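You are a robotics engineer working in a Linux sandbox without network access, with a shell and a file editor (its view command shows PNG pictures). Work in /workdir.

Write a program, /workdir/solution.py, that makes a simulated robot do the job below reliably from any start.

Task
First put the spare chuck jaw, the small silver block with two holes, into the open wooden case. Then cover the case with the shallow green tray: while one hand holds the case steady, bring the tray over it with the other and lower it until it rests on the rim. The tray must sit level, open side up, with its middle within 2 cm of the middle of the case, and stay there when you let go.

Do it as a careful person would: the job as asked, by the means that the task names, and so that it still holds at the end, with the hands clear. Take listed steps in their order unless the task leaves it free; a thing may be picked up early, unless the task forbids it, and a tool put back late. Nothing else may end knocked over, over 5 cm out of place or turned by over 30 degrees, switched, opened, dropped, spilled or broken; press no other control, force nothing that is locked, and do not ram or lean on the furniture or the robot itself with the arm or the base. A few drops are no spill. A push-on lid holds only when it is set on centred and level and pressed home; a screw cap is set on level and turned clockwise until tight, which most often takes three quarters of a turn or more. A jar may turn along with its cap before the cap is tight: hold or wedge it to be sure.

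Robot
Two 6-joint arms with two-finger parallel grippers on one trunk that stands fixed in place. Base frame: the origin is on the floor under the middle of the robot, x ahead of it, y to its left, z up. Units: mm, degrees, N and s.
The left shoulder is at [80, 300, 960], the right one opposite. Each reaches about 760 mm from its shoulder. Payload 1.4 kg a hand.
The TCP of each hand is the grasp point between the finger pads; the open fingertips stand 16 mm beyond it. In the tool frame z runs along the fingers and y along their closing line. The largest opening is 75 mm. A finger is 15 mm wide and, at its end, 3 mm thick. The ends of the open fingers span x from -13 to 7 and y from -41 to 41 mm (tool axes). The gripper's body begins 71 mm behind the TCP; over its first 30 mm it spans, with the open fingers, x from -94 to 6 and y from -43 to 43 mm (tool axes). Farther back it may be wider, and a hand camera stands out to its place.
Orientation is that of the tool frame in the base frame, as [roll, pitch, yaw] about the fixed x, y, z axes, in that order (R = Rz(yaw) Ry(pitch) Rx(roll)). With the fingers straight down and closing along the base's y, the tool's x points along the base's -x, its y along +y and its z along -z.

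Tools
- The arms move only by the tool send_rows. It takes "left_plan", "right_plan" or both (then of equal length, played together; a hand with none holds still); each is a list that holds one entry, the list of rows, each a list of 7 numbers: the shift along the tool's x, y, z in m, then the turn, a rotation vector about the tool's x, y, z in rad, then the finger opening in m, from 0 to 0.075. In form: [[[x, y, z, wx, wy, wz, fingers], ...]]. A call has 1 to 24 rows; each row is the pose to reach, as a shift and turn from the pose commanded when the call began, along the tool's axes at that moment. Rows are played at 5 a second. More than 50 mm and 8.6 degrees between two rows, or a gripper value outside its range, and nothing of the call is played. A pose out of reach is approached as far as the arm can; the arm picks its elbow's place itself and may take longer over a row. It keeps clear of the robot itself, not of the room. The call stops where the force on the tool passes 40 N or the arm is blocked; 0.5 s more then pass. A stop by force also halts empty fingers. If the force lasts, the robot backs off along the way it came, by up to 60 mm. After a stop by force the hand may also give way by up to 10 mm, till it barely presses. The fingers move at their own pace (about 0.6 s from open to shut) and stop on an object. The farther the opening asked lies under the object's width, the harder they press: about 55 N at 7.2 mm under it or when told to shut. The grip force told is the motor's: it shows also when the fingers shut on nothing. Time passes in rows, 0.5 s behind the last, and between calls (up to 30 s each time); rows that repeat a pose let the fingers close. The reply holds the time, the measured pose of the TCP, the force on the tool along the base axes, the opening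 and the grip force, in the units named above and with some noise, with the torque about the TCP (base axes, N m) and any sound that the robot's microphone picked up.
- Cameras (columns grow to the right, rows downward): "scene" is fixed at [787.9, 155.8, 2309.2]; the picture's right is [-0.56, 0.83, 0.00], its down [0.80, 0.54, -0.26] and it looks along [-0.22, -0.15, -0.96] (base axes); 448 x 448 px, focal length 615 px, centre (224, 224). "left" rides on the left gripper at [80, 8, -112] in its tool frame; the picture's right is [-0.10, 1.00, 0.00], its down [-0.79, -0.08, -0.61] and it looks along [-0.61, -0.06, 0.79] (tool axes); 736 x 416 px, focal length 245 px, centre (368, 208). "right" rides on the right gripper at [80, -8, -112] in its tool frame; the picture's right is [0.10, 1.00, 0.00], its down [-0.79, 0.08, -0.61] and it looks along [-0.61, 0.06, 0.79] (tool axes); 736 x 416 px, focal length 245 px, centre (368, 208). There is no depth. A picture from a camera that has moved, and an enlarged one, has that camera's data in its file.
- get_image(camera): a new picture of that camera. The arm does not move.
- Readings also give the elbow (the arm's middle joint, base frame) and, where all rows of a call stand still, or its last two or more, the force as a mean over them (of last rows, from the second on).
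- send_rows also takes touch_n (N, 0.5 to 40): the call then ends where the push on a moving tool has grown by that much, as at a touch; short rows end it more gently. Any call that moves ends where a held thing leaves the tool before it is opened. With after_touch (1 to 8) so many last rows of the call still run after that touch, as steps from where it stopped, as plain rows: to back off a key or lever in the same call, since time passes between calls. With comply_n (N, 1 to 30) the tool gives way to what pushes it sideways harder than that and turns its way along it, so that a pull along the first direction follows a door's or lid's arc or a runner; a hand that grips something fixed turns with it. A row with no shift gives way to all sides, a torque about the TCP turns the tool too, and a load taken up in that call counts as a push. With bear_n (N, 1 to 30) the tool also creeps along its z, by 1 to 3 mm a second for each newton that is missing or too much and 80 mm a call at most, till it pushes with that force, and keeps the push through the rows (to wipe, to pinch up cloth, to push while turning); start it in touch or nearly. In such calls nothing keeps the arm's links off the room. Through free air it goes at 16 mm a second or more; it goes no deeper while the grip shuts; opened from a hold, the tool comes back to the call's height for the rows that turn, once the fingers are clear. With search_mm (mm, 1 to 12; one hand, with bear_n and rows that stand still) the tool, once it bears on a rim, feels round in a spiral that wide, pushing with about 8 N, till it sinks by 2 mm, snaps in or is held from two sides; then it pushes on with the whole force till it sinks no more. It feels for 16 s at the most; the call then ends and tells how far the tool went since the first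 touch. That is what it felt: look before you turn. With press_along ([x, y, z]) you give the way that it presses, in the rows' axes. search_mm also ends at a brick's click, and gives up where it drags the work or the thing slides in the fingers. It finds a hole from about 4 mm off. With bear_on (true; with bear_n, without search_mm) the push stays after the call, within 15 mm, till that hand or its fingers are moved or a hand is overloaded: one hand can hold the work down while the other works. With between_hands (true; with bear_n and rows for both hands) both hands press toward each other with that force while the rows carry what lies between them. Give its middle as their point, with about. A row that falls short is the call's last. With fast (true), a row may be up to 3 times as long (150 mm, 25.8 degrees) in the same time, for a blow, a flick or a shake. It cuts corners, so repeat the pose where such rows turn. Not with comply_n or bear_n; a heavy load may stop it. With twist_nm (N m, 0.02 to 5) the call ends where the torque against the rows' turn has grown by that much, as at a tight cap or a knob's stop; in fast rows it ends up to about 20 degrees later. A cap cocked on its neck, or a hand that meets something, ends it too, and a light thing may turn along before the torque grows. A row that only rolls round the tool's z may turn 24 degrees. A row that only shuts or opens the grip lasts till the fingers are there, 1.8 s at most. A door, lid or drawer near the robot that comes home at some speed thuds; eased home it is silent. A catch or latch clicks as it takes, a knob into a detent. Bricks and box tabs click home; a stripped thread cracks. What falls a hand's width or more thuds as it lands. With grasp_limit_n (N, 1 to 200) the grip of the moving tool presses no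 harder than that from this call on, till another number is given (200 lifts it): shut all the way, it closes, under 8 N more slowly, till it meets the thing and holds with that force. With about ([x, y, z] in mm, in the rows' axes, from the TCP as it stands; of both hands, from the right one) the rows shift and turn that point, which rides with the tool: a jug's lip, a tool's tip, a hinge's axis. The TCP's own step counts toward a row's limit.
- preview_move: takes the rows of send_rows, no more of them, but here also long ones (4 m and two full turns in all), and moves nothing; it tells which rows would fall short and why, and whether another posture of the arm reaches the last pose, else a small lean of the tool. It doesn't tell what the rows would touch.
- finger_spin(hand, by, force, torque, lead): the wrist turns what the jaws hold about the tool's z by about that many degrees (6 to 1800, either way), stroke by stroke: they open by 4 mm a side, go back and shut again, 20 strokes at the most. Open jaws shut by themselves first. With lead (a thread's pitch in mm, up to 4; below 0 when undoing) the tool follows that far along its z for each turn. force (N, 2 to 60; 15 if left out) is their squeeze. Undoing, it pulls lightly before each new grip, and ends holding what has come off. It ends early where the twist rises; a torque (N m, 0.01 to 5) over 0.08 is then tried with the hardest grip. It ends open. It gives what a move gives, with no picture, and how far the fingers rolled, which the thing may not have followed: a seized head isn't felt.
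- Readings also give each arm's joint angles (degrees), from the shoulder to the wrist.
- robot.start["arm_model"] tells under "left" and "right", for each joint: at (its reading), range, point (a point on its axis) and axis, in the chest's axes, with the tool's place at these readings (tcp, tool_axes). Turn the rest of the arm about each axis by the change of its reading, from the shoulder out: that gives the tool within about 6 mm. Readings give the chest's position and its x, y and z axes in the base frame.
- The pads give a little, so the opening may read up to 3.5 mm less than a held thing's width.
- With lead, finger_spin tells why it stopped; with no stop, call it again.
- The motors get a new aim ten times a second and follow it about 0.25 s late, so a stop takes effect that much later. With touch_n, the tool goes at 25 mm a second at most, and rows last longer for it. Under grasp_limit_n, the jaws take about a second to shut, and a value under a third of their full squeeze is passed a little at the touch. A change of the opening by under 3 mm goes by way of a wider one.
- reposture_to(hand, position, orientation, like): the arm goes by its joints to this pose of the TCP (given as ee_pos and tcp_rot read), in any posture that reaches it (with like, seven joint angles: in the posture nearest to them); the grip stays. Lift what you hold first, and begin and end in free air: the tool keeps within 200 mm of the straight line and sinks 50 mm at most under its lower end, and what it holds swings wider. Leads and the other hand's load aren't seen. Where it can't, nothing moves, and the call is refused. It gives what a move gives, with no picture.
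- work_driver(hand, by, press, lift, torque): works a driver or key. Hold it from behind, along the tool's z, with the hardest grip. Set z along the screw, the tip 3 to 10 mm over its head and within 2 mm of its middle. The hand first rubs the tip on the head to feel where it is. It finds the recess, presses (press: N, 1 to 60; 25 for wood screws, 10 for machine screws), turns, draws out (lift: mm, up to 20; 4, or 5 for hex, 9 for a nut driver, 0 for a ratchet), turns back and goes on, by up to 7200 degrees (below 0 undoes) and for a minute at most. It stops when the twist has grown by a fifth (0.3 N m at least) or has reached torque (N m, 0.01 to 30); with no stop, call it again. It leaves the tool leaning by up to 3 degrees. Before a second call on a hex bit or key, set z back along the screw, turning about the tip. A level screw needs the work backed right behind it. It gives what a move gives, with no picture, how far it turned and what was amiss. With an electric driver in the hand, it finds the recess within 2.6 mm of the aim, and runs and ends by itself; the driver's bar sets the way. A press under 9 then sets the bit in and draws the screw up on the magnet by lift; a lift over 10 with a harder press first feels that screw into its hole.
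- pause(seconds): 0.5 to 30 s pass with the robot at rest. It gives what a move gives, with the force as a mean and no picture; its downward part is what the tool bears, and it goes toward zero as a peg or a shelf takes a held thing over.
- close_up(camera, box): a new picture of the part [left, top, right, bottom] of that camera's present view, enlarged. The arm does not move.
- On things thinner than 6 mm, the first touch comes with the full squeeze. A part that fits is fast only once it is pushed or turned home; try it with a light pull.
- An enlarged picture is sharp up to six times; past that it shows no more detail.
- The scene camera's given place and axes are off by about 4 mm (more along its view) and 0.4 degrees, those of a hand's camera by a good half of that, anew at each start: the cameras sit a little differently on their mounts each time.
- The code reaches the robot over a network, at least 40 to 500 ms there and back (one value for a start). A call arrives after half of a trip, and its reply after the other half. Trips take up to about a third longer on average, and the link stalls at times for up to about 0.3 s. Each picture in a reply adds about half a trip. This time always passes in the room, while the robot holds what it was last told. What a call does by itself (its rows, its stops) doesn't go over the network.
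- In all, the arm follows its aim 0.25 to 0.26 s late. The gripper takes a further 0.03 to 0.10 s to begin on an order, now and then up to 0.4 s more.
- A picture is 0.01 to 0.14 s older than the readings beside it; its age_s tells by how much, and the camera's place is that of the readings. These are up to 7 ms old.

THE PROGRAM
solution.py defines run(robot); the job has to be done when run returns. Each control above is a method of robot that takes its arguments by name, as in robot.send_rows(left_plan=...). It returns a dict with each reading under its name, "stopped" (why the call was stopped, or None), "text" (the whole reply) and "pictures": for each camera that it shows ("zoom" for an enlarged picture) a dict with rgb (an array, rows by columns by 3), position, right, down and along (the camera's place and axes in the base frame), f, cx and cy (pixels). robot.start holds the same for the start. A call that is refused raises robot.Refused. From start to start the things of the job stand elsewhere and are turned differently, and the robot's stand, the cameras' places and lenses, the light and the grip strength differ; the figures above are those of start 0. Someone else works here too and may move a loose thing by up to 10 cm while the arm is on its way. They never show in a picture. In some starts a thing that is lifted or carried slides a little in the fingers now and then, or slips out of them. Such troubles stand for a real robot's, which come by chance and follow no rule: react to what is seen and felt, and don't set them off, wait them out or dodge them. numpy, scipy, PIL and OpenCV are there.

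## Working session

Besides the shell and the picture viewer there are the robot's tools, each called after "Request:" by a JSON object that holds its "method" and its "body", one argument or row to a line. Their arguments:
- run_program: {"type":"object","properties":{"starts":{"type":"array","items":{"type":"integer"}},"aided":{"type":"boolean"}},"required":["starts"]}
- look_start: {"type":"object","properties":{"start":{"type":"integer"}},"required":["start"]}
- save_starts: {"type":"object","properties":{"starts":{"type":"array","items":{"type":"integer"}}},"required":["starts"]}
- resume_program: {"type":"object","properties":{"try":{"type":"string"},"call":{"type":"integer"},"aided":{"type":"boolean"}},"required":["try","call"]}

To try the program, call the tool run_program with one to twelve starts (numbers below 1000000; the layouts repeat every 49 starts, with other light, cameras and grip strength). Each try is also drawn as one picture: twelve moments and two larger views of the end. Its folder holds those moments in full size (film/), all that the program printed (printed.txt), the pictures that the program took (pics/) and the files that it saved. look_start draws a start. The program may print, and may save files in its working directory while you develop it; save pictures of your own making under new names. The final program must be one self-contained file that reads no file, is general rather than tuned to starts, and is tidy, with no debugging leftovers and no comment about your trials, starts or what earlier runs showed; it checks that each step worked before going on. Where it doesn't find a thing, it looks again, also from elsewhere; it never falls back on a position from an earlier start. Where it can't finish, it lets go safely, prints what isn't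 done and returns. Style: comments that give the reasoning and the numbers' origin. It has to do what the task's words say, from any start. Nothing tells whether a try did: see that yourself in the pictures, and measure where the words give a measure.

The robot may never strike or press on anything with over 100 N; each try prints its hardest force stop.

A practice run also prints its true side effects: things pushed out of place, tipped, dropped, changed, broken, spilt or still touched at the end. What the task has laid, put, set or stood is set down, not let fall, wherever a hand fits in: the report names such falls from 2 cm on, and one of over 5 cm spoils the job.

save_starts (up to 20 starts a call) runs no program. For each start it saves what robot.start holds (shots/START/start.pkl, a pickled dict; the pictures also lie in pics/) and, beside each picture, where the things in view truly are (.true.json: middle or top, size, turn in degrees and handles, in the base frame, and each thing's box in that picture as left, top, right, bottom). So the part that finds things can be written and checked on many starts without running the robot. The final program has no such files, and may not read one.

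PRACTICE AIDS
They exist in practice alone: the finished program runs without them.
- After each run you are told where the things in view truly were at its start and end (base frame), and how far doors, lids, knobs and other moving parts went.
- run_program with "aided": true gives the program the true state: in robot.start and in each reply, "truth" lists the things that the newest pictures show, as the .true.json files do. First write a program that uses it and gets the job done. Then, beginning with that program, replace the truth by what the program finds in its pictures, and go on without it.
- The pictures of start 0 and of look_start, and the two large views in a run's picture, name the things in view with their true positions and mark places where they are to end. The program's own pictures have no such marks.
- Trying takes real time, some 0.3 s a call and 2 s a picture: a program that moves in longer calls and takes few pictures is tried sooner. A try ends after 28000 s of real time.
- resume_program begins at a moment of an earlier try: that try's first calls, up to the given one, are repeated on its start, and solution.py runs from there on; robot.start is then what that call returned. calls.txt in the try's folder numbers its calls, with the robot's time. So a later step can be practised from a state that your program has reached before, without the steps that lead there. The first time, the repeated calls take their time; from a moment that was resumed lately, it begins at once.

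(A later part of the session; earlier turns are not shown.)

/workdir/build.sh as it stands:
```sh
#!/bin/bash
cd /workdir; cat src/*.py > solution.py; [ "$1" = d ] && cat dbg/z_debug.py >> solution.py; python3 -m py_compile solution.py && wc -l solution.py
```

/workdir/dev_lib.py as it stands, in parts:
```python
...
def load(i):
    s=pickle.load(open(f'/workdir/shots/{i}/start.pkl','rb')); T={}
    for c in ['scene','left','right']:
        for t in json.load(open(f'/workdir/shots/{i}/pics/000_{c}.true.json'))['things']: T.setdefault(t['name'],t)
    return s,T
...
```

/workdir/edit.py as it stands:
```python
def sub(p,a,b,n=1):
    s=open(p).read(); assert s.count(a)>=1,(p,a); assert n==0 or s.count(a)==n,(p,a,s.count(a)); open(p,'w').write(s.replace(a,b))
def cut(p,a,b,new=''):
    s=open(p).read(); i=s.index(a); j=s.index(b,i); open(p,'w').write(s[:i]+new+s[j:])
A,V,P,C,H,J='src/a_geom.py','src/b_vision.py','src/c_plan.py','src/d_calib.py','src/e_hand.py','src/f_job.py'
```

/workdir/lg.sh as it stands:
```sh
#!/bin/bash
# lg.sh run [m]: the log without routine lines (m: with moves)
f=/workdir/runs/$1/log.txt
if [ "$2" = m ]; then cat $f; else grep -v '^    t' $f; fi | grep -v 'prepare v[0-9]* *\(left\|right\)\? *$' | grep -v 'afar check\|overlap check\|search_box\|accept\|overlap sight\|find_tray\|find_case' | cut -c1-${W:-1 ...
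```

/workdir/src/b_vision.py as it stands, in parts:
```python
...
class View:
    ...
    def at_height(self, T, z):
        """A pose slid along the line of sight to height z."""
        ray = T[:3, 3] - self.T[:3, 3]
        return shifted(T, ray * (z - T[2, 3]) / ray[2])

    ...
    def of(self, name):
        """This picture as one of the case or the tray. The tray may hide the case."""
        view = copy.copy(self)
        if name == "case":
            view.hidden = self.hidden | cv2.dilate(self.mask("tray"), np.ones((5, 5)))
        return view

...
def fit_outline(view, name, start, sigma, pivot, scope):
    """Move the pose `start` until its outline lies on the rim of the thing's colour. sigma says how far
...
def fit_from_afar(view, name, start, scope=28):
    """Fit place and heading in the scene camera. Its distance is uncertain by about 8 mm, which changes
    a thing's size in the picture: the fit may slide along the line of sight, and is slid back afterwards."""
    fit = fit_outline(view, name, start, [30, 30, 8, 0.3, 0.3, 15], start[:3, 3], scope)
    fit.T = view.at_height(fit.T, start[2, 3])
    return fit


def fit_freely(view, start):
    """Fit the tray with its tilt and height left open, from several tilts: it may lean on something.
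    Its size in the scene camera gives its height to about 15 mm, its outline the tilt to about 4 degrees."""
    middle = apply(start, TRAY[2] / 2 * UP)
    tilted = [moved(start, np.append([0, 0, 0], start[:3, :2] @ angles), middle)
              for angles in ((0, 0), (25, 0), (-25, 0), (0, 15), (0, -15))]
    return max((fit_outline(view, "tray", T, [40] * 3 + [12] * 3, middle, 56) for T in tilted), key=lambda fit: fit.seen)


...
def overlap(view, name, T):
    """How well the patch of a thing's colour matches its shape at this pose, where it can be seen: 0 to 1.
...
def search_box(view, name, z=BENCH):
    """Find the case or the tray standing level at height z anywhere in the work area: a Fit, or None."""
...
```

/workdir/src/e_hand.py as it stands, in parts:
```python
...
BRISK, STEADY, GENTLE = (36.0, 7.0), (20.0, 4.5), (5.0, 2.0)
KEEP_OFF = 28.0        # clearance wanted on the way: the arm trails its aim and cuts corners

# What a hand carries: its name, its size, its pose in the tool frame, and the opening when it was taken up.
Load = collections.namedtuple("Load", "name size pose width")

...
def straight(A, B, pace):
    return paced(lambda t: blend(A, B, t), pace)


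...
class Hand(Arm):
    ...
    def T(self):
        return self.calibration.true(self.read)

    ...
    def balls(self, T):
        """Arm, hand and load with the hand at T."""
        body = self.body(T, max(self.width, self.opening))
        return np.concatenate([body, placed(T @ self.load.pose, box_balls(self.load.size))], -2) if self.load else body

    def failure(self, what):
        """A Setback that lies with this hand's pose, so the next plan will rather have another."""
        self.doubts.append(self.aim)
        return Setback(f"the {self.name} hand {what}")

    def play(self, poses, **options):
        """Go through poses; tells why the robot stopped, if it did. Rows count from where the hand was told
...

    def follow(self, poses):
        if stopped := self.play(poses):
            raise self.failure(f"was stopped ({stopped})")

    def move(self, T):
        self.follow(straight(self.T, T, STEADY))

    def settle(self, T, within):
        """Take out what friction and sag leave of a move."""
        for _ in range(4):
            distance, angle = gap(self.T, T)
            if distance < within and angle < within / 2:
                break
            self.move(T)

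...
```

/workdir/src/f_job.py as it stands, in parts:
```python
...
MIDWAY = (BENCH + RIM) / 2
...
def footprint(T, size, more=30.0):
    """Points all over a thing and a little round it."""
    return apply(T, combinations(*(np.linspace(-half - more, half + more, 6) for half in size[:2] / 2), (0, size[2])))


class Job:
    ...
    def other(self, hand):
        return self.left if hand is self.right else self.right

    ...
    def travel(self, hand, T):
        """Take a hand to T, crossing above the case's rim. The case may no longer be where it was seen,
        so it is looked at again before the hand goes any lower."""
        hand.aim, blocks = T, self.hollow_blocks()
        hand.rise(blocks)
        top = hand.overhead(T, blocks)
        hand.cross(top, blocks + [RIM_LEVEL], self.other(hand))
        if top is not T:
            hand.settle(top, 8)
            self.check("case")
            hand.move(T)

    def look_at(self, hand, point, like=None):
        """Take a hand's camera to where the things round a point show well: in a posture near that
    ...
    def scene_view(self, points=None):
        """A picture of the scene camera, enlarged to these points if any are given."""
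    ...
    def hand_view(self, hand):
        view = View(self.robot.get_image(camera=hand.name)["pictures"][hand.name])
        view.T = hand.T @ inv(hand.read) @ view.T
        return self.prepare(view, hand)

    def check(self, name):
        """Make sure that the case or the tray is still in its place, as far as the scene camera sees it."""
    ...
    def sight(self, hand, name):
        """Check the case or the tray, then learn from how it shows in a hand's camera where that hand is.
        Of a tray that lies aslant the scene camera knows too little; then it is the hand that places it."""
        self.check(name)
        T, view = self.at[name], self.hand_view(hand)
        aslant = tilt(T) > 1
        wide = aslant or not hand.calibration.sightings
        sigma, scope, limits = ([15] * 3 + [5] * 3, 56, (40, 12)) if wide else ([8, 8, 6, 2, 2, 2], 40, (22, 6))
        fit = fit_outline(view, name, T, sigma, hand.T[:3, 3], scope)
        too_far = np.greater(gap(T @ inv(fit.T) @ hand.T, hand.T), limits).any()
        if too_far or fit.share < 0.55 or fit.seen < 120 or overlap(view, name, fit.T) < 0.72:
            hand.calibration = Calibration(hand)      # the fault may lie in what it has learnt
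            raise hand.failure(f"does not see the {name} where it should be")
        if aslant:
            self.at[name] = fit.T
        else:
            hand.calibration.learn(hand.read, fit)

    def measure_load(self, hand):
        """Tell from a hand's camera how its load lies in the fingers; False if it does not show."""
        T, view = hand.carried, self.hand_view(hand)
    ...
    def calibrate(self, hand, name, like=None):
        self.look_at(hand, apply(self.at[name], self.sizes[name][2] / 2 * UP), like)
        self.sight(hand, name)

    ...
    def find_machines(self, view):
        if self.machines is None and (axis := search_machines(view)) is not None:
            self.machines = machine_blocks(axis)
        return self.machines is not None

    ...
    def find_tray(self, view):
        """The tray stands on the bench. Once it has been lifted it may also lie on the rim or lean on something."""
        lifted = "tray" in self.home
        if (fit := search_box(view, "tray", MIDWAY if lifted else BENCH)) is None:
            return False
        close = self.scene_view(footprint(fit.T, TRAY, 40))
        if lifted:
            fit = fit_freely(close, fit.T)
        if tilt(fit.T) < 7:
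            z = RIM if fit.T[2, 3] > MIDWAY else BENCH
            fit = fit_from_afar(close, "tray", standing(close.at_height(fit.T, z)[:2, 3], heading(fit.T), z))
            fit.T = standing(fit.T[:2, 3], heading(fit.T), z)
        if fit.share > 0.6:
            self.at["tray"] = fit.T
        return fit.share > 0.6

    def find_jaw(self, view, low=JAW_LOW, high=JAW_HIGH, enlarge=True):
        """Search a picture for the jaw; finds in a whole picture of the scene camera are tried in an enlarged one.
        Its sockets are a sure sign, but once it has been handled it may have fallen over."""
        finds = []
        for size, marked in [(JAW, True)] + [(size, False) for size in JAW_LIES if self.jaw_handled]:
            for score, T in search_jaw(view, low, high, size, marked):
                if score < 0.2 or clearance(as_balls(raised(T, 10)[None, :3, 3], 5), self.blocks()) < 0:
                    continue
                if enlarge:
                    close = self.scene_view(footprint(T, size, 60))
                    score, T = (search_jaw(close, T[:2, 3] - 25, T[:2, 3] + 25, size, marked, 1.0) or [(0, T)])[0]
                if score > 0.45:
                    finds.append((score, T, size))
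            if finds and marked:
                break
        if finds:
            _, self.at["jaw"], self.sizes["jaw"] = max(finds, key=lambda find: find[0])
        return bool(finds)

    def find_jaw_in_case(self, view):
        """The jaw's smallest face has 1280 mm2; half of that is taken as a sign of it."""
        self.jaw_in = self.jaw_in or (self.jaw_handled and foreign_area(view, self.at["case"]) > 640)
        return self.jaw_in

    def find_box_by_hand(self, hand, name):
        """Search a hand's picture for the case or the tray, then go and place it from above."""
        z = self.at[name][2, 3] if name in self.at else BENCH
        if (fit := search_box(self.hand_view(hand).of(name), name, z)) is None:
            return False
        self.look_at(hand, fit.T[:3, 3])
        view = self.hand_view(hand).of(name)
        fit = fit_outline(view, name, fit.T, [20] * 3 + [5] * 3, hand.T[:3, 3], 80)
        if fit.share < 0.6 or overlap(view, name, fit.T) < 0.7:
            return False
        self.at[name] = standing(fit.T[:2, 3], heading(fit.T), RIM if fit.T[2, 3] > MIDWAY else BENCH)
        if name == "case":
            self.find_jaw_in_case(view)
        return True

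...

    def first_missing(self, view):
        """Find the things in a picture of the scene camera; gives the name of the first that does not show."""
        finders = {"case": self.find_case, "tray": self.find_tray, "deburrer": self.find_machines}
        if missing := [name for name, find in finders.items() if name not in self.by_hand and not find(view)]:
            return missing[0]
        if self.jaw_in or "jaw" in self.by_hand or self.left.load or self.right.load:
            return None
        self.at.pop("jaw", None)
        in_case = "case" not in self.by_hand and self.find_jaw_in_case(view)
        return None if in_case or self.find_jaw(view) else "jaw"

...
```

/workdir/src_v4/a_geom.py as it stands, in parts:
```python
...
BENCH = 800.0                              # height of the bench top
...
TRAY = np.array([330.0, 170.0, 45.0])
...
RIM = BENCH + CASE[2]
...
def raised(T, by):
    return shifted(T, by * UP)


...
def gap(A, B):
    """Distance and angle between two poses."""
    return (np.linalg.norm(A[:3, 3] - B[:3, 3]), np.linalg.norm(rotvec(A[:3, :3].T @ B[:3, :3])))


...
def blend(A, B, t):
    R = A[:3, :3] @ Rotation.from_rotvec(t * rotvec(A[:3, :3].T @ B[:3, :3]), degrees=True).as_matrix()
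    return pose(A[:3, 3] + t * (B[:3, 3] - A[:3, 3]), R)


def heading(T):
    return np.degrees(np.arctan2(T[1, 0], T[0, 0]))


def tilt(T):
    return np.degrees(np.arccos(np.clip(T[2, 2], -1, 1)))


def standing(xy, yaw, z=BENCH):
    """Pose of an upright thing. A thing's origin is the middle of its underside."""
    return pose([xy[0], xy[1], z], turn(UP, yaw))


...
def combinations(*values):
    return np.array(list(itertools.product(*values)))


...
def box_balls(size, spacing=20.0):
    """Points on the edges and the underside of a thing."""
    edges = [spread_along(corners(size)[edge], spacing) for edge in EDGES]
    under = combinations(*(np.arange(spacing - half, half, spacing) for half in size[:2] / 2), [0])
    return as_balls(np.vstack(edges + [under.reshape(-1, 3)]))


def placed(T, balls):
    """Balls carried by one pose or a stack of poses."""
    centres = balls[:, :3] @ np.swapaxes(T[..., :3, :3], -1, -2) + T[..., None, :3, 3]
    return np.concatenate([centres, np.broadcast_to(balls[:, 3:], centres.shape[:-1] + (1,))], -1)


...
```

```bash
cd /workdir && cp -r src src_v5 && ls runs | tail -20 && W=190 ./lg.sh $(ls runs | grep 1068 | tail -1) m | sed -n 55,135p
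```

```text
018_start36
019_start36
020_start36
021_start36
022_start36
022_start40
022_start41
022_start42
022_start43
022_start45
022_start46
022_start48
028_start1015
028_start48
029_start1015
030_start1002
030_start1015
030_start1026
030_start1065
030_start1068
    t62.1 r n4  at [ 425. -252.  863.] err [11.  1. 18.  0. -3. -0.] F [ 1.  1. -6.] w 31.8  
  prepare v21 right truth [446.0, -262.0, 849.0] yaw 129.0 tilt 17 | est [ 442. -266.  847.] yaw 128 tilt 15.7
  fit_held_jaw 0.72 slide -2.6
    t64.6 r n7  at [ 431. -250.  964.] err [ 5. -1.  3.  0. -1. -0.] F [-1. -1. -6.] w 31.8  
  prepare v22 right truth [452.0, -260.0, 952.0] yaw 129.0 tilt 19 | est [ 449. -263.  952.] yaw 129 tilt 17.8
  fit_held_jaw 0.73 slide -1.1
  plan_jaw_place 1.10 [ 568. -128.  810.] -167
    t69.2 r n17  at [ 551. -140.  976.] err [ -4.   6. -16.   0.   2.   1.] F [-9. -4. -8.] w 31.8  
  cross right slack 20
  prepare v23  truth [574.0, -129.0, 965.0] yaw -168.0 tilt 1 | est [ 572. -135.  964.] yaw -168 tilt 1.7
  prepare v24 right truth [574.0, -129.0, 965.0] yaw -168.0 tilt 1 | est [ 572. -135.  964.] yaw -168 tilt 1.7
  fit_outline case share 0.99 seen 412 diff [ 1.4 -1.1  1.9  0.1 -0.8  0.1] tilt 0.8
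  learn right [-1.1 -8.8 -1.4 -0.1  1.4 -1.4]
    t70.5 r n2  at [ 550. -133.  966.] err [-2. -1. -6.  0.  0. -0.] F [ 1.  0. -0.] w 31.8  
    t71.5 r n2  at [ 545. -134.  952.] err [ 2. -0.  8.  0. -1. -0.] F [ 4.  2. -1.] w 31.8  
    t72.5 r n2  at [ 548. -133.  955.] err [-1. -1.  6. -0. -0. -0.] F [13.  6.  1.] w 31.8  
  prepare v25 right truth [569.0, -121.0, 943.0] yaw -167.0 tilt 1 | est [ 569. -128.  942.] yaw -167 tilt 0.3
  fit_held_jaw 0.75 slide 1.2
    t74.4 r n4 T at [ 549. -133.  943.] err [-0. -0. -0.  0. -0. -0.] F [ 7.  3. -0.] w 31.8  
    t75.8 r n4 T at [ 548. -133.  929.] err [ 0. -0.  2. -0. -0. -0.] F [ 8.  3. -1.] w 31.8  
    t77.2 r n4 T at [ 548. -134.  919.] err [ 0.  0. -2. -0.  0.  0.] F [12.  4. -0.] w 31.8  
    t78.6 r n4 T at [ 548. -133.  909.] err [-0. -1. -3. -0.  0.  0.] F [ 5.  1. -1.] w 31.8  
    t80.0 r n4 T at [ 550. -134.  906.] err [-2.  0. -8. -0.  1.  0.] F [ 4.  2. -1.] w 31.8  
    t81.4 r n4 T at [ 549. -133.  897.] err [-1. -1. -3. -0.  1.  0.] F [-0. -0. -0.] w 31.8  
    t82.8 r n4 T at [ 549. -133.  885.] err [-1. -0. -0. -0. -0.  0.] F [1. 0. 0.] w 31.8  
    t84.2 r n4 T at [ 547. -134.  873.] err [ 0.  0.  0. -0. -0.  0.] F [ 0.  0. -1.] w 31.8  
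    t85.6 r n4 T at [ 548. -133.  861.] err [-1. -1. -0. -0. -0.  0.] F [0. 1. 1.] w 31.8  
    t87.0 r n4 T at [ 549. -134.  850.] err [-1. -0. -1.  0. -0. -0.] F [-0. -0. -0.] w 31.8  
    t88.4 r n4 T at [ 551. -133.  842.] err [-3. -1. -4. -0.  1.  0.] F [6. 2. 2.] w 31.6  
    t89.8 r n4 T at [ 551. -134.  842.] err [ -4.  -0. -12.  -0.   1.   0.] F [3. 2. 6.] w 31.6  
    t90.9 r n2  at [ 551. -134.  842.] err [ 0.  0. 12. -0. -0. -0.] F [-4. -1.  0.] w 31.6  
  set_down -1.4
    t92.3 r n1  at [ 551. -133.  842.] err [ 0. -1. -0.  0.  0. -0.] F [ 0. -1. -0.] w 49.6  
    t93.7 r n4 T at [ 550. -133.  848.] err [ 0.  0.  7.  0. -0.  0.] F [-4. -2. -2.] w 49.6  
    t95.1 r n4 T at [ 550. -134.  857.] err [ 1.  1.  3.  0. -0.  0.] F [-1.  0. -2.] w 49.6  
    t96.5 r n4 T at [ 550. -134.  869.] err [-0.  0.  0. -0. -0.  0.] F [-0.  0. -2.] w 49.6  
    t97.5 r n2 T at [ 551. -133.  875.] err [-2. -0. -3. -0.  1.  0.] F [ 4.  1. -1.] w 49.6  
    t99.3 r n6  at [ 547. -135.  965.] err [ 0.  1. -5. -0.  1.  0.] F [ 0. -0. -1.] w 49.6  
    t102.2 r n10  at [ 299. -214. 1043.] err [-4. -0. -3. -0.  1.  0.] F [-1.  1. -1.] w 49.6  
  cross right slack 23
  foreign_area 1542
  survey case [ 568. -128.  800.] 13 | tray [476. 304. 800.] 90 in True cpu 1.1
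  plan_tray_move 1.08 lean -0 at [ 0.  82.5] goal [476. 304. 800.] 120 hold False
  plan_cover 1.08 lean -0 at [ 0.  82.5] goal [476. 304. 800.] 120 hold False
    t106.0 l n9  at [411. 376. 977.] err [ 3.  1. -3. -0.  0. -0.] F [-3. -1.  1.] w 37.9  
  cross left slack 27
  fit_outline tray share 0.97 seen 620 diff [ 7.1 22.8  1.1  5.6 -3.9 -2.1] tilt 6.8
  learn left [ -1.5 -10.8  -2.2  -4.9   3.3   2.9]
    t110.0 l n15  at [398. 305. 946.] err [-4. -1. -2.  1.  1. -0.] F [4. 0. 2.] w 37.9  
  cross left slack 20
    t112.0 l n5  at [392. 306. 881.] err [ 1. -1. -2. -0. -0.  0.] F [-4.  0.  1.] w 37.9  
  fit_outline tray share 0.98 seen 472 diff [-0.5 -1.3  2.7  0.4 -0.5  0.6] tilt 0.7
  learn left [-5.7 -4.3 -7.7 -2.8  2.7  3.5]
    t113.8 l n4 T at [394. 307. 866.] err [-0.  0.  1. -0. -0.  0.] F [1. 1. 2.] w 37.9  
    t115.2 l n4 T at [394. 306. 853.] err [-0. -0.  1. -0.  0.  0.] F [ 1. -0.  2.] w 37.9  
    t116.6 l n4 T at [394. 306. 843.] err [-0. -0. -2. -0.  0.  0.] F [-0.  0.  2.] w 37.9  
    t118.0 l n4 T at [394. 305. 832.] err [-1. -1. -0. -0. -0. -0.] F [1. 1. 1.] w 37.9  
    t119.2 l n3 T at [393. 304. 827.] err [ 0.  0.  0. -0. -0. -0.] F [-1.  0.  2.] w 37.9  
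    t120.4 l n1  at [396. 304. 827.] err [-2.  1.  0.  0.  1.  0.] F [1. 1. 3.] w 2.9  
    t121.9 l n4  at [381. 304. 857.] err [14. -0. 15. -0. -4.  0.] F [ 2.  1. -5.] w 2.7  
  prepare v33 left truth [466.0, 305.0, 843.0] yaw -90.0 tilt 5 | est [461. 304. 847.] yaw 90 tilt 3.8
  fit_outline tray share 1.00 seen 236 diff [ 1.6 -4.3 -2.9 -0.3  0.1 -0.4] tilt 4.0
    t124.1 l n7  at [393. 303. 953.] err [ 3.  1.  2.  0. -0.  0.] F [-0. -1. -5.] w 2.7  
  prepare v34 left truth [477.0, 303.0, 941.0] yaw -90.0 tilt 2 | est [475. 299. 945.] yaw 90 tilt 0.7
  fit_outline tray share 1.00 seen 248 diff [ 0.1 -1.5 -2.8  0.1  0.2  0.2] tilt 0.8
    t126.8 l n9  at [403. 267. 969.] err [-1.  1. -9.  1.  1.  0.] F [-5.  3. -5.] w 2.7  
  cross left slack 15
    t127.8 l n2  at [405. 266. 962.] err [-3.  2. -2.  0.  1. -0.] F [-2.  1. -2.] w 2.7  
  prepare v35  truth [481.0, 311.0, 954.0] yaw -60.0 tilt 1 | est [479. 303. 953.] yaw 120 tilt 0.7
    t129.8 l n6  at [404. 267. 877.] err [-2.  0. -1.  0.  0. -0.] F [ 2. -0. -2.] w 2.7  
    t131.2 l n4 T at [404. 268. 866.] err [-0. -1. -0.  0.  0.  0.] F [-1. -0. -0.] w 2.7  
    t132.6 l n4 T at [404. 268. 853.] err [-0. -1.  1. -0. -0.  0.] F [-1. -0. -2.] w 2.7  
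    t134.0 l n4 T at [404. 268. 842.] err [-1. -1. -1. -0. -0.  0.] F [ 0. -1. -0.] w 2.7  
    t135.4 l n4 T at [407. 267. 832.] err [-4.  0. -2.  0.  1.  0.] F [ 0.  0. -1.] w 2.7  
    t136.9 l n4 T at [408. 266. 828.] err [-5.  1. -8.  0.  1.  0.] F [ 3. -1.  6.] w 2.7  
    t138.3 l n4 T at [408. 267. 827.] err [ -5.   1. -11.   0.   1.  -0.] F [ 2. -1. 12.] w 2.7  
    t139.4 l n2  at [406. 266. 828.] err [ 2.  1. 14. -0. -0.  0.] F [-4.  1.  2.] w 2.7  
  set_down -4.6
    t140.3 l n1  at [402. 269. 826.] err [ 4. -3.  3. -1. -1. -0.] F [0. 0. 2.] w 37.6  
    t141.8 l n4 T at [398. 271. 831.] err [ 5. -3.  7. -1. -2. -0.] F [-1. -0. -2.] w 37.6  
    t143.2 l n4 T at [404. 269. 842.] err [-1. -1. -0. -0.  0. -0.] F [ 3. -1. -1.] w 37.6  
```

```bash
cd /workdir && W=190 ./lg.sh 030_start1068 m | sed -n 136,260p
```

```text
    t144.6 l n4 T at [402. 268. 853.] err [ 2. -1.  1.  0.  0. -0.] F [-1.  0. -2.] w 37.6  
    t145.7 l n3  at [406. 266. 881.] err [-1. -1. -0. -0. -0. -0.] F [ 1.  0. -3.] w 37.6  
    t147.5 l n5  at [405. 267. 944.] err [ 1. -1.  0. -0. -0. -0.] F [ 0.  1. -2.] w 37.6  
    t150.3 l n11  at [ 310.  299. 1044.] err [ 0.  1. -4.  0.  1.  1.] F [ 2. -1.  2.] w 37.6  
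  cross left slack 23
  fit_freely share 0.99 [488. 311. 803.] 120
  survey case [ 569. -128.  800.] 13 | tray [485. 310. 800.] 120 in True cpu 1.3
  plan_cover 0.86 lean 42 at [ 50.  -82.5] goal [ 569. -128.  898.] 160 hold True
    t155.3 l n14  at [474. -41. 981.] err [-1. -6. -4.  0. -0. -1.] F [-5.  5. -2.] w 37.6  
  cross left slack 50
  fit_outline case share 0.90 seen 672 diff [ -2.3 -18.   13.9  -2.9  -1.4   0. ] tilt 3.2
  learn left [  2.2   5.8 -18.7   0.4   5.8   0.3]
    t159.2 l n14  at [429. 379. 968.] err [-7.  3.  5. -0. -0.  0.] F [6. 1. 1.] w 37.6  
  cross left slack 30
  fit_outline tray share 1.00 seen 620 diff [ 2.4 -1.3 -2.   0.1 -0.4  0.2] tilt 0.4
  learn left [-0.3 -8.3 -4.  -5.2  3.6  2.1]
  plan_cover 0.86 lean 42 at [ 50.  -82.5] goal [ 569. -128.  898.] 160 hold True
    t162.1 r n8  at [ 482. -243.  932.] err [ 2. -2. -4. -0. -0. -0.] F [-2. -1.  2.] w 33.8  
  cross right slack 49
  fit_outline case share 0.93 seen 712 diff [-0.7 -2.  -0.6 -0.4 -0.8  0.1] tilt 0.9
  learn right [-2.  -5.5 -1.5  0.7  1.8 -1.4]
    t163.9 r n4 T at [ 490. -241.  919.] err [ 3.  0.  5. -0. -1. -0.] F [-1. -0.  1.] w 33.8  
    t165.3 r n4 T at [ 501. -240.  914.] err [ 2.  1.  1.  0. -0.  0.] F [-4. -1.  1.] w 33.8  
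    t166.8 r n4 T at [ 511. -238.  908.] err [ 0.  1. -0.  0.  0.  0.] F [-4. -1. -0.] w 33.8  
    t168.2 r n4 T at [ 520. -237.  901.] err [-1.  0. -1.  0.  0.  0.] F [-7. -2. -1.] w 33.8  
    t169.4 r n3 T at [ 523. -236.  896.] err [ 1.  0. -0.  0.  0.  0.] F [-5. -1.  2.] w 33.8  
    t171.8 r n1  at [ 524. -236.  896.] err [-1. -0.  0. -0. -0. -0.] F [-4. -1.  0.] w 9.9  
    t173.8 l n7  at [514. 422. 951.] err [ 1.  2. -7. -0.  1.  0.] F [-6. -6. -2.] w 37.6  
  cross left slack 17
    t175.8 l n6  at [515. 424. 868.] err [-1.  1. -3.  0.  0.  0.] F [3. 1. 2.] w 37.6  
  fit_outline tray share 1.00 seen 548 diff [-0.9  1.9 -4.8  0.7 -0.1 -0.2] tilt 0.7
  learn left [-1.7 -7.6 -1.4 -5.8  3.6  2.5]
    t177.6 l n4 T at [520. 419. 863.] err [-0. -2. -2.  1.  0. -0.] F [2. 3. 0.] w 37.6  
    t179.0 l n4 T at [522. 411. 854.] err [-0.  1. -0.  0.  0.  0.] F [3. 2. 2.] w 37.6  
    t180.4 l n4 T at [525. 405. 843.] err [ 0.  1.  1.  0. -0.  0.] F [-3. -2.  1.] w 37.6  
    t181.8 l n4 T at [529. 399. 832.] err [ 1. -1.  1. -0. -0. -0.] F [0. 0. 2.] w 37.6  
    t183.0 l n3 T at [532. 394. 828.] err [ 0.  0. -1. -0. -0. -0.] F [-3. -0.  1.] w 37.6  
    t184.0 l n1  at [532. 394. 827.] err [-0.  0.  1.  0.  0.  0.] F [1. 1. 2.] w 2.7  
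    t185.4 l n4  at [527. 395. 849.] err [ 5. -2. 24. -1. -2. -0.] F [-0.  1. -4.] w 2.7  
  prepare v48 left truth [483.0, 313.0, 843.0] yaw -60.0 tilt 2 | est [480. 311. 845.] yaw 120 tilt 2.2
  fit_outline tray share 1.00 seen 372 diff [-0.3  0.2 -0.2  0.4 -0.2 -0.4] tilt 2.1
    t187.8 l n7  at [533. 393. 968.] err [ -0.   1. -12.   0.   1.   0.] F [2. 0. 1.] w 0.0 (left hand): the held thing left the tool; the commanded pose is now the  
Setback: the tray has slipped out of the left hand.
    t188.8 l n1  at [532. 393. 968.] err [ 0. -0.  0.  0.  0. -0.] F [-0. -1. -0.] w 13.9  
    t190.3 l n4 T at [531. 393. 981.] err [ 1.  0. -2. -0.  0. -0.] F [-6. -3. -2.] w 13.9  
    t191.7 l n4 T at [533. 394. 994.] err [-1. -1. -1. -0.  0. -0.] F [-7. -3. -3.] w 13.9  
    t192.7 l n2 T at [533. 392. 997.] err [-0.  1.  0. -0. -0.  0.] F [-10.  -5.  -5.] w 13.9  
    t193.9 l n3  at [ 556.  403. 1023.] err [-23. -10.  -4.  -3.   6.  -0.] F [-13.  -8. -10.] w 13.9  
    t194.8 r n1  at [ 524. -236.  896.] err [ 0.  0. -0. -0. -0.  0.] F [1. 0. 0.] w 23.8  
    t196.3 r n4 T at [ 518. -237.  902.] err [-3. -1.  1.  0.  0.  0.] F [ 8.  2. -2.] w 23.8  
    t197.7 r n4 T at [ 508. -240.  906.] err [ 0. -0.  2. -0. -1. -0.] F [ 2.  1. -1.] w 23.8  
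    t199.1 r n4 T at [ 501. -242.  917.] err [-0.  0. -2.  0.  0.  0.] F [ 6.  1. -1.] w 23.8  
    t200.3 r n3  at [ 484. -244.  928.] err [-0. -1. -0.  0.  0. -0.] F [ 7.  2. -2.] w 23.8  
    t203.8 l n14  at [ 274.  376. 1064.] err [ 21.  10. -24.   3.  -7.   0.] F [1. 2. 2.] w 13.9  
  cross left slack 25
    t206.1 r n8  at [ 307. -300. 1036.] err [ 3.  0.  4. -0. -1. -1.] F [ 0.  1. -3.] w 23.8  
  cross right slack 24
  fit_freely share 0.99 [501. 326. 803.] 120
  survey case [ 569. -128.  800.] 13 | tray [499. 325. 800.] 120 in True cpu 1.1
  plan_cover 0.86 lean 42 at [ 50.  -82.5] goal [ 569. -128.  898.] 160 hold True
    t211.6 l n18  at [448. -89. 976.] err [-0. -6.  1. -1. -0. -0.] F [-4.  6. -2.] w 37.9  
  cross left slack 33
  fit_outline case share 0.99 seen 712 diff [ 0.  -5.5  6.  -0.8 -0.7  0.4] tilt 1.0
  learn left [  7.8   9.4 -21.    1.2   5.4   0.1]
    t216.1 l n16  at [434. 391. 965.] err [-1.  5.  8.  0. -0. -0.] F [ 0. -1. -2.] w 37.9  
  cross left slack 30
  fit_outline tray share 1.00 seen 620 diff [ 1.1 -1.1 -0.8  0.1 -0.3  0.1] tilt 0.3
  learn left [-0.  -8.6 -3.6 -5.4  3.6  2. ]
  plan_cover 0.86 lean 42 at [ 50.  -82.5] goal [ 569. -128.  898.] 160 hold True
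    t218.8 r n8  at [ 486. -250.  939.] err [ -2.   5. -12.   0.   1.   1.] F [-2. -2.  3.] w 33.9  
  cross right slack 49
  fit_outline case share 0.93 seen 644 diff [-1.   0.5 -0.  -0.2  0.1 -0. ] tilt 0.2
  learn right [-1.6 -5.9 -1.8  0.8  1.7 -1.3]
    t220.2 r n2  at [ 484. -244.  926.] err [-0. -1.  1.  0.  0. -0.] F [ 1. -1.  2.] w 33.9  
    t221.6 r n4 T at [ 489. -243.  915.] err [ 5.  1.  4.  0. -1. -0.] F [-3. -2.  0.] w 33.9  
    t223.0 r n4 T at [ 502. -239.  912.] err [ 0. -1.  0. -0. -0. -0.] F [-5. -2. -0.] w 33.9  
    t224.4 r n4 T at [ 511. -238.  905.] err [ 0. -0.  1.  0.  0.  0.] F [-2. -1.  1.] w 33.9  
    t225.8 r n4 T at [ 522. -236.  898.] err [-1.  0. -0.  0.  0.  0.] F [-7. -1.  0.] w 33.9  
    t226.8 r n2 T at [ 524. -236.  895.] err [ 0.  1.  0.  0. -0.  0.] F [-4.  0. -0.] w 33.9  
    t229.2 r n1  at [ 526. -236.  897.] err [-2. -0. -2. -0.  0.  0.] F [-4. -1.  1.] w 9.9  
    t231.2 l n7  at [525. 438. 951.] err [ 2.  2. -7. -1.  1.  0.] F [1. 0. 0.] w 37.9  
  cross left slack 12
    t233.3 l n6  at [529. 441. 870.] err [-2. -1. -4. -0.  0.  0.] F [2. 2. 2.] w 37.9  
  fit_outline tray share 1.00 seen 540 diff [-0.6  0.4 -1.3  0.1 -0.  -0.2] tilt 0.1
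  learn left [-2.1 -7.  -1.5 -5.9  3.5  2.6]
    t235.1 l n4 T at [533. 437. 863.] err [-0. -3. -2. -0.  0.  0.] F [-0.  0.  2.] w 37.9  
    t236.4 l n4 T at [534. 428. 851.] err [ 1.  1.  3.  0. -0.  0.] F [-0.  2.  1.] w 37.9  
    t237.9 l n4 T at [540. 422. 843.] err [-1. -1. -1.  0. -0.  0.] F [-1.  0.  1.] w 37.9  
    t239.3 l n4 T at [543. 414. 832.] err [-1.  1.  2.  0. -0. -0.] F [1. 1. 2.] w 37.9  
    t240.4 l n3 T at [546. 410. 829.] err [-1.  0. -2.  0.  0.  0.] F [-0.  2.  2.] w 37.9  
    t241.4 l n1  at [544. 409. 826.] err [ 2.  0.  2.  0. -0. -0.] F [3. 2. 2.] w 2.7  
    t242.8 l n4  at [541. 412. 849.] err [ 4. -3. 22. -1. -2. -0.] F [-2. -2. -5.] w 2.7  
  prepare v61 left truth [497.0, 329.0, 844.0] yaw -60.0 tilt 2 | est [495. 328. 846.] yaw 120 tilt 2.2
  fit_outline tray share 1.00 seen 376 diff [-1.  -0.1 -0.   0.2 -0.3 -0.4] tilt 2.1
    t245.1 l n7  at [545. 414. 969.] err [ -1.  -5. -14.  -2.   1.  -0.] F [-8. -5. -6.] w 2.7  
  prepare v62 left truth [500.0, 330.0, 956.0] yaw -60.0 tilt 6 | est [499. 330. 961.] yaw 120 tilt 2.5
  fit_outline tray share 1.00 seen 264 diff [-0.   1.4 -5.5  3.4  2.   0.7] tilt 5.5
    t252.1 l n25  at [515.  89. 990.] err [  41. -103.  -34.  -16.   -8.  -13.] F [-20.  18.  12.] w 3.1  
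  cross left slack 33
  prepare v63 left truth [551.0, 19.0, 952.0] yaw 0.0 tilt 22 | est [552.   6. 956.] yaw 174 tilt 17.6
  fit_outline tray share 0.00 seen 0 diff [0. 0. 0. 0. 0. 0.] tilt 17.6
Setback: the tray does not show in the hand as it should.
    t253.2 r n1  at [ 528. -262.  896.] err [ 1. -3.  0.  1. -0. -2.] F [-3. -4.  0.] w 25.9  
    t254.6 r n4 T at [ 522. -262.  897.] err [-4.  3.  6.  1. -0.  1.] F [ 4. -4. -1.] w 25.9  
    t256.0 r n4 T at [ 512. -262.  901.] err [ 3.  5.  4.  1. -1.  0.] F [ 3. -5. -0.] w 26.1  
    t257.4 r n4 T at [ 502. -262.  903.] err [ 5.  8.  8.  1. -2.  1.] F [ 8. -7. -4.] w 26.1  
    t258.9 r n4 T at [ 505. -217.  928.] err [  0. -36. -15.  -5.   2.  -6.] F [ 4.  0. -1.] w 25.5  
    t260.1 r n3  at [ 488. -238.  930.] err [-4. -6. -2. -1.  1. -1.] F [4. 0. 0.] w 25.5  
  prepare v64 left truth [535.0, -34.0, 928.0] yaw -9.0 tilt 21 | est [537. -42. 934.] yaw 167 tilt 15.7
  fit_outline tray share 0.00 seen 0 diff [0. 0. 0. 0. 0. 0.] tilt 15.7
  prepare v65  truth [535.0, -34.0, 928.0] yaw -9.0 tilt 21 | est [537. -42. 934.] yaw 167 tilt 15.7
  prepare v66  truth [535.0, -34.0, 928.0] yaw -9.0 tilt 21 | est [537. -42. 934.] yaw 167 tilt 15.7
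    t263.5 l n9  at [445.  74. 984.] err [-34.  39.  44.  11.   7.   6.] F [ 3. -3. -1.] w 2.7  
    t268.2 l n20  at [534. 383. 956.] err [-12.   6.   0.   1.   3.  -0.] F [-4. -4. -3.] w 2.7  
  cross left slack 22
    t269.2 l n2  at [524. 387. 958.] err [-2.  2. -2.  1.  1.  0.] F [ 2.  0. -1.] w 2.7  
  prepare v67  truth [477.0, 304.0, 942.0] yaw -61.0 tilt 8 | est [477. 303. 954.] yaw 120 tilt 1.2
    t271.2 l n6  at [523. 389. 879.] err [-1. -0. -6. -0.  1.  0.] F [-0.  0. -0.] w 2.7  
    t272.6 l n4 T at [525. 387. 872.] err [-2.  2. -5.  1.  1. -0.] F [-4. -2. -1.] w 2.7  
    t274.0 l n4 T at [527. 386. 868.] err [-4.  3. -8.  2.  1.  0.] F [-1. -1.  1.] w 2.7  
    t275.4 l n4 T at [526. 386. 861.] err [-3.  3. -5.  1.  1.  0.] F [-1. -0.  2.] w 2.7  
    t276.8 l n4 T at [524. 389. 849.] err [-1.  0. -1.  1.  1.  0.] F [3. 2. 3.] w 2.7  
    t278.2 l n4 T at [522. 390. 837.] err [ 0. -1.  1. -0.  0.  0.] F [0. 2. 2.] w 2.7  
    t279.6 l n4 T at [522. 391. 830.] err [ 1. -2. -6. -0. -0. -0.] F [0. 2. 8.] w 2.7  
    t281.1 l n4 T at [522. 391. 829.] err [  0.  -2. -11.  -0.  -0.  -0.] F [ 0.  3. 12.] w 2.7  
```

```bash
cd /workdir && python3 - <<'EOF'
from edit import *
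sub(H,'''KEEP_OFF = 28.0        # clearance wanted on the way: the arm trails its aim and cuts corners
''','''KEEP_OFF = 28.0        # clearance wanted on the way: the arm trails its aim and cuts corners
HANG = 25.0            # further room under a load: the arm sags with it, and 5 degrees take the tray's end down 15 mm
LAG = (50.0, 12.0)     # friction and sag leave a hand up to 35 mm and 8 degrees from its aim; more is an obstacle
''')
sub(H,'''        """Arm, hand and load with the hand at T."""
        body = self.body(T, max(self.width, self.opening))
        return np.concatenate([body, placed(T @ self.load.pose, box_balls(self.load.size))], -2) if self.load else body
''','''        """Arm, hand and load with the hand at T; the load as low as it may hang."""
        body = self.body(T, max(self.width, self.opening))
        if self.load is None:
            return body
        return np.concatenate([body, placed(raised(T, -HANG) @ self.load.pose, box_balls(self.load.size))], -2)
''')
sub(H,'''    def follow(self, poses):
        if stopped := self.play(poses):
            raise self.failure(f"was stopped ({stopped})")
''','''    def follow(self, poses):
        """Go through poses in free air. The soft arm yields to an obstacle long before the force stops it,
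        and would go on pushing; so the aim is then drawn back to a little behind the hand."""
        if stopped := self.play(poses):
            raise self.failure(f"was stopped ({stopped})")
        if np.greater(gap(self.T, poses[-1]), LAG).any():
            self.play(straight(self.T, blend(poses[-1], self.T, 2.2), STEADY))
            raise self.failure("was held back on its way")
''')
sub(J,'''            hand.settle(top, 8)
            self.check("case")
''','''            hand.settle(top, 8)
            if self.other(hand).way_out is None:      # or else that hand holds the case
                self.check("case")
''')
cut(J,'''        lifted = "tray" in self.home
''','''    def find_jaw(self''','''        lifted = "tray" in self.home
        if (rough := search_box(view, "tray", MIDWAY if lifted else BENCH)) is None:
            return False
        close = self.scene_view(footprint(rough.T, TRAY, 40))
        fit = max((fit_level(close, rough.T, z) for z in (BENCH, RIM)[:1 + lifted]), key=lambda fit: fit.share)
        # At the wrong height, or if the tray leans, no more than 0.6 of a level outline is found.
        if lifted and fit.share < 0.68:
            fit = fit_freely(close, rough.T)
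        if fit.share > 0.6:
            self.at["tray"] = fit.T
        return fit.share > 0.6

''')
sub(V,'''def fit_freely(view, start):''','''def fit_level(view, start, z):
    """Fit the tray standing level at height z, on the line of sight to the pose `start`."""
    fit = fit_from_afar(view, "tray", standing(view.at_height(start, z)[:2, 3], heading(start), z))
    fit.T = standing(fit.T[:2, 3], heading(fit.T), z)
    return fit


def fit_freely(view, start):''')
EOF
cat dev_v3.py; cat dev_lib.py | head -60
```

```text
# level or aslant? all enlarged scene views of a tray that no hand carries
from dev_lib import *
import sys
for run in sorted(glob.glob('runs/01[4-9]_*')+glob.glob('runs/0[23]?_*')):
    last=None
    for k,(p,v,d) in enumerate(views(run)):
        t=[t for t in d['truth'] or [] if t['name']==NAMES['tray']]
        if 'zoom' not in p or not t or any(h[2] for h in d['hands'].values()): continue
        t=t[0]; key=tuple(t['centre'])
        c=v.project(np.array(t['centre']))[0]
        if key==last or abs(c/v.size-.5).max()>(.5 if '1068' in run else .12) or (t['tilt']<3 and t['centre'][2]<830 and abs(t['yaw']+90)<1): continue
        last=key
        T=v.at_height(standing(np.add(t['centre'][:2],[6,-5]),t['yaw']+3,t['centre'][2]-22),MIDWAY)
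        lv=[fit_from_afar(v,'tray',v.at_height(T,z)) for z in (BENCH,RIM)]; fr=fit_freely(v,T)
        print(run[5:],k+1,'z',t['centre'][2],'tilt',t['tilt'],'|',*[f'{f.share:.2f} {f.seen:.0f} |' for f in lv],f'free {fr.share:.2f} {fr.seen:.0f} tilt {tilt(fr.T):.0f} z {fr.T[2,3]:.0f}',flush=True)
import glob,pickle,json,numpy as np
np.set_printoptions(precision=1,suppress=True,linewidth=170)
for f in sorted(glob.glob('/workdir/src/*.py')): exec(compile(open(f).read(),f,'exec'))
def load(i):
    s=pickle.load(open(f'/workdir/shots/{i}/start.pkl','rb')); T={}
    for c in ['scene','left','right']:
        for t in json.load(open(f'/workdir/shots/{i}/pics/000_{c}.true.json'))['things']: T.setdefault(t['name'],t)
    return s,T
NAMES={'jaw':'soft chuck jaw','case':'small wooden case','tray':'finished parts tray'}
def tpose(T,n):
    t=T[NAMES[n]]; return standing(t['centre'],t['yaw'],t['foot_top_z'][0])
def rpose(r,h): return pose(r[h+'_ee_pos'],Rotation.from_euler('xyz',r[h+'_tcp_rot'],degrees=True).as_matrix())
def save(name,ims,cols):
    h=max(i.shape[0] for i in ims); w=max(i.shape[1] for i in ims)
    W=np.zeros((h*((len(ims)+cols-1)//cols),w*cols,3),np.uint8)
    for k,i in enumerate(ims): W[h*(k//cols):h*(k//cols)+i.shape[0],w*(k%cols):w*(k%cols)+i.shape[1]]=np.clip(i,0,255)
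    cv2.imwrite('/workdir/pics/'+name+'.png',W[...,::-1])
def draw(v,name,T,im=None,c=(255,0,0)):
    im=v.rgb.copy() if im is None else im
    pts=outline(name,T,v.T[:3,3])[0]; px,d=v.project(apply(T,pts))
    for u in px[d>20]:
        if abs(u).max()<2000: cv2.circle(im,(int(u[0]),int(u[1])),1,c,-1)
    return im
def anchor(T):
    if 'deburrer switch' in T: return np.array(T['deburrer switch']['centre'][:2])+[92,0]
    if 'deburring cone' in T: return np.array(T['deburring cone']['centre'][:2])
    return np.array(T['gauge slide']['centre'][:2])+[52,-295]
def pic(path):
    j=json.load(open(path.replace('.png','.json'))); j=dict(j); j['rgb']=cv2.imread(path)[...,::-1].copy(); return j
def views(run):
    """(path, View, data) for each picture that the program took, in order."""
    ps=[p for p in sorted(glob.glob(run+'/pics/*.png')) if not p.split('/')[-1].startswith('000_')]
    out=[]
    for k,p in enumerate(ps):
        try: d=pickle.load(open(f'{run}/v{k+1:02d}.pkl','rb'))
        except FileNotFoundError: break
        v=View(pic(p)); v.T=d['T']; v.white=d['white']; v.hidden=np.unpackbits(d['hidden'])[:v.hidden.size].reshape(v.hidden.shape)
        out.append((p,v,d))
    return out
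def wire(v,T,size,im,c=(255,0,0)):
    px=v.project(apply(T,corners(size)))[0]
    for i in range(8):
        for b in (1,2,4):
            if not i&b: cv2.line(im,tuple(px[i].round().astype(int)),tuple(px[i|b].round().astype(int)),c,1)
```

```bash
cd /workdir && python3 - <<'EOF'
from edit import *
sub(J,'''        if lifted and fit.share < 0.68:
            fit = fit_freely(close, rough.T)
''','''        if lifted and fit.share < 0.68 and tilt((free := fit_freely(close, rough.T)).T) > 7:
            fit = free
''')
sub(J,'''        wide = aslant or not hand.calibration.sightings
        sigma, scope, limits = ([15] * 3 + [5] * 3, 56, (40, 12)) if wide else ([8, 8, 6, 2, 2, 2], 40, (22, 6))
''','''        if aslant:
            sigma, scope, limits = [25] * 3 + [8] * 3, 80, (90, 22)
        elif hand.calibration.sightings:
            sigma, scope, limits = [8, 8, 6, 2, 2, 2], 40, (22, 6)
        else:
            sigma, scope, limits = [15] * 3 + [5] * 3, 56, (40, 12)
''')
cut(J,'''    def find_box_by_hand(self''','''    def first_missing''','''    def place_by_hand(self, hand, name, T):
        """Go and look from above for the case or the tray, which should be near the pose T."""
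        self.look_at(hand, T[:3, 3])
        view = self.hand_view(hand).of(name)
        fit = fit_outline(view, name, T, [20] * 3 + [5] * 3, hand.T[:3, 3], 80)
        if fit.share < 0.6 or fit.seen < 120 or overlap(view, name, fit.T) < 0.7:
            return False
        self.at[name] = standing(fit.T[:2, 3], heading(fit.T), RIM if fit.T[2, 3] > MIDWAY else BENCH)
        if name == "case":
            self.find_jaw_in_case(view)
        return True

    def find_by_hand(self, name):
        """The scene camera cannot see behind walls, nor tell a thing from a bench that is just as bright.
        So a hand learns its error from something that has been found, and searches its side of the bench."""
        box = name in ("case", "tray")
        hand, known = self.left if box else self.right, "tray" if name == "case" else "case"
        with contextlib.suppress(Setback):
            if known in self.at:
                self.calibrate(hand, known)
                if name == "jaw" and self.find_jaw_in_case(self.hand_view(hand)):
                    return True
        if box and name in self.at and self.place_by_hand(hand, name, self.at[name]):
            return True
        for xy in combinations((570.0, 400.0), hand.side * np.array([120, 340, -100])):
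            self.look_at(hand, np.append(xy, BENCH))
            view = self.hand_view(hand)
            if box:
                rough = search_box(view.of(name), name)
                found = rough is not None and self.place_by_hand(hand, name, rough.T)
            elif name == "jaw":
                found = self.find_jaw(view, xy - 150, xy + 150, enlarge=False)
            else:
                found = self.find_machines(view)
            if found:
                return True
        return False

''')
EOF
./build.sh d
```

```text
1949 solution.py
```

Request:
{"method": "run_program", "body": {
  "starts": [1068,1015],
  "aided": true
}}

```text
start 1068: the program ran to its end; ended at 148 s after 114 calls; force stops 0; side effects: none; picture: runs/031_start1068/film.png
truly, at the start (base frame, mm): soft chuck jaw middle [452.0, -263.0, 820.0], turned 129.0 degrees; small wooden case middle [534.0, -43.0, 849.0], turned -78.0 degrees; finished parts tray middle [478.0, 306.0, 822.0], turned -90.0 degrees; gauge slide middle [738.0, 5.0, 845.0], slid to 0.0 (shut 0.0, open 56.0)
truly, at the end (base frame, mm): soft chuck jaw middle [518.0, -42.0, 830.0], turned -168.0 degrees; small wooden case middle [534.0, -42.0, 849.0], turned -78.0 degrees; finished parts tray middle [532.0, -40.0, 920.0], turned 160.0 degrees
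truly, parts that move: gauge slide slides from 0 (shut) to 56 (open) mm: 0 at the start, 0 to 0 on the way, 0 at the end; deburrer switch turns from -40 (shut) to 40 (open) degrees: -40 at the start, -40 to -40 on the way, -40 at the end; parts scale tare button slides from 0 (shut) to 2 (open) mm: -0 at the start, -0 to -0 on the way, -0 at the end
Done: the jaw is in the case and the tray rests on the rim, 2 mm from the middle.

start 1015: the program ran to its end; ended at 199 s after 136 calls; force stops 0; side effects: none; picture: runs/031_start1015/film.png
truly, at the start (base frame, mm): soft chuck jaw middle [520.0, -221.0, 820.0], turned 154.0 degrees; small wooden case middle [446.0, 77.0, 849.0], turned 90.0 degrees; finished parts tray middle [497.0, 383.0, 822.0], turned -90.0 degrees; deburrer switch middle [598.0, -140.0, 842.0], turned to -40.0 degrees (shut -40.0, open 40.0); gauge slide middle [638.0, 155.0, 845.0], slid to 0.0 (shut 0.0, open 56.0); deburring cone middle [690.0, -140.0, 918.0], turned to 0.0 degrees (shut 0.0, open 360.0); parts scale tare button middle [614.0, 605.0, 819.0], slid to -0.0 (shut 0.0, open 2.0); chip brush middle [795.0, 430.0, 808.0], turned -92.0 degrees; sponge middle [780.0, 130.0, 816.0]
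truly, at the end (base frame, mm): small wooden case middle [446.0, 76.0, 849.0], turned 90.0 degrees; finished parts tray middle [451.0, 69.0, 920.0], turned 145.0 degrees; lamp key middle [301.0, -659.0, 1073.0], slid to -0.0 (shut 0.0, open 3.0); chip conveyor key middle [278.0, -659.0, 1073.0], slid to -0.0 (shut 0.0, open 3.0); coolant key middle [323.0, -659.0, 1073.0], slid to -0.0 (shut 0.0, open 3.0); door key middle [346.0, -659.0, 1073.0], slid to -0.0 (shut 0.0, open 3.0); chuck key middle [369.0, -659.0, 1073.0], slid to -0.0 (shut 0.0, open 3.0); drives on key middle [408.0, -661.0, 1065.0], slid to -0.0 (shut 0.0, open 3.0); way oil key middle [424.0, -680.0, 1176.0], slid to -0.0 (shut 0.0, open 3.0); cycle start key middle [122.0, -677.0, 1166.0], slid to -0.0 (shut 0.0, open 3.0); deburrer switch middle [598.0, -140.0, 842.0], turned to -40.0 degrees (shut -40.0, open 40.0)
truly, parts that move: deburrer switch turns from -40 (shut) to 40 (open) degrees: -40 at the start, -40 to -40 on the way, -40 at the end; gauge slide slides from 0 (shut) to 56 (open) mm: 0 at the start, 0 to 0 on the way, 0 at the end; deburring cone turns from 0 (shut) to 360 (open) degrees: 0 at the start, 0 to 0 on the way, 0 at the end; parts scale tare button slides from 0 (shut) to 2 (open) mm: -0 at the start, -0 to -0 on the way, -0 at the end; coolant key slides from 0 (shut) to 3 (open) mm: -0 at the start, -0 to -0 on the way, -0 at the end; door key slides from 0 (shut) to 3 (open) mm: -0 at the start, -0 to -0 on the way, -0 at the end; chuck key slides from 0 (shut) to 3 (open) mm: -0 at the start, -0 to -0 on the way, -0 at the end; drives on key slides from 0 (shut) to 3 (open) mm: -0 at the start, -0 to -0 on the way, -0 at the end
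Done: the jaw is in the case and the tray rests on the rim, 1 mm from the middle.
```

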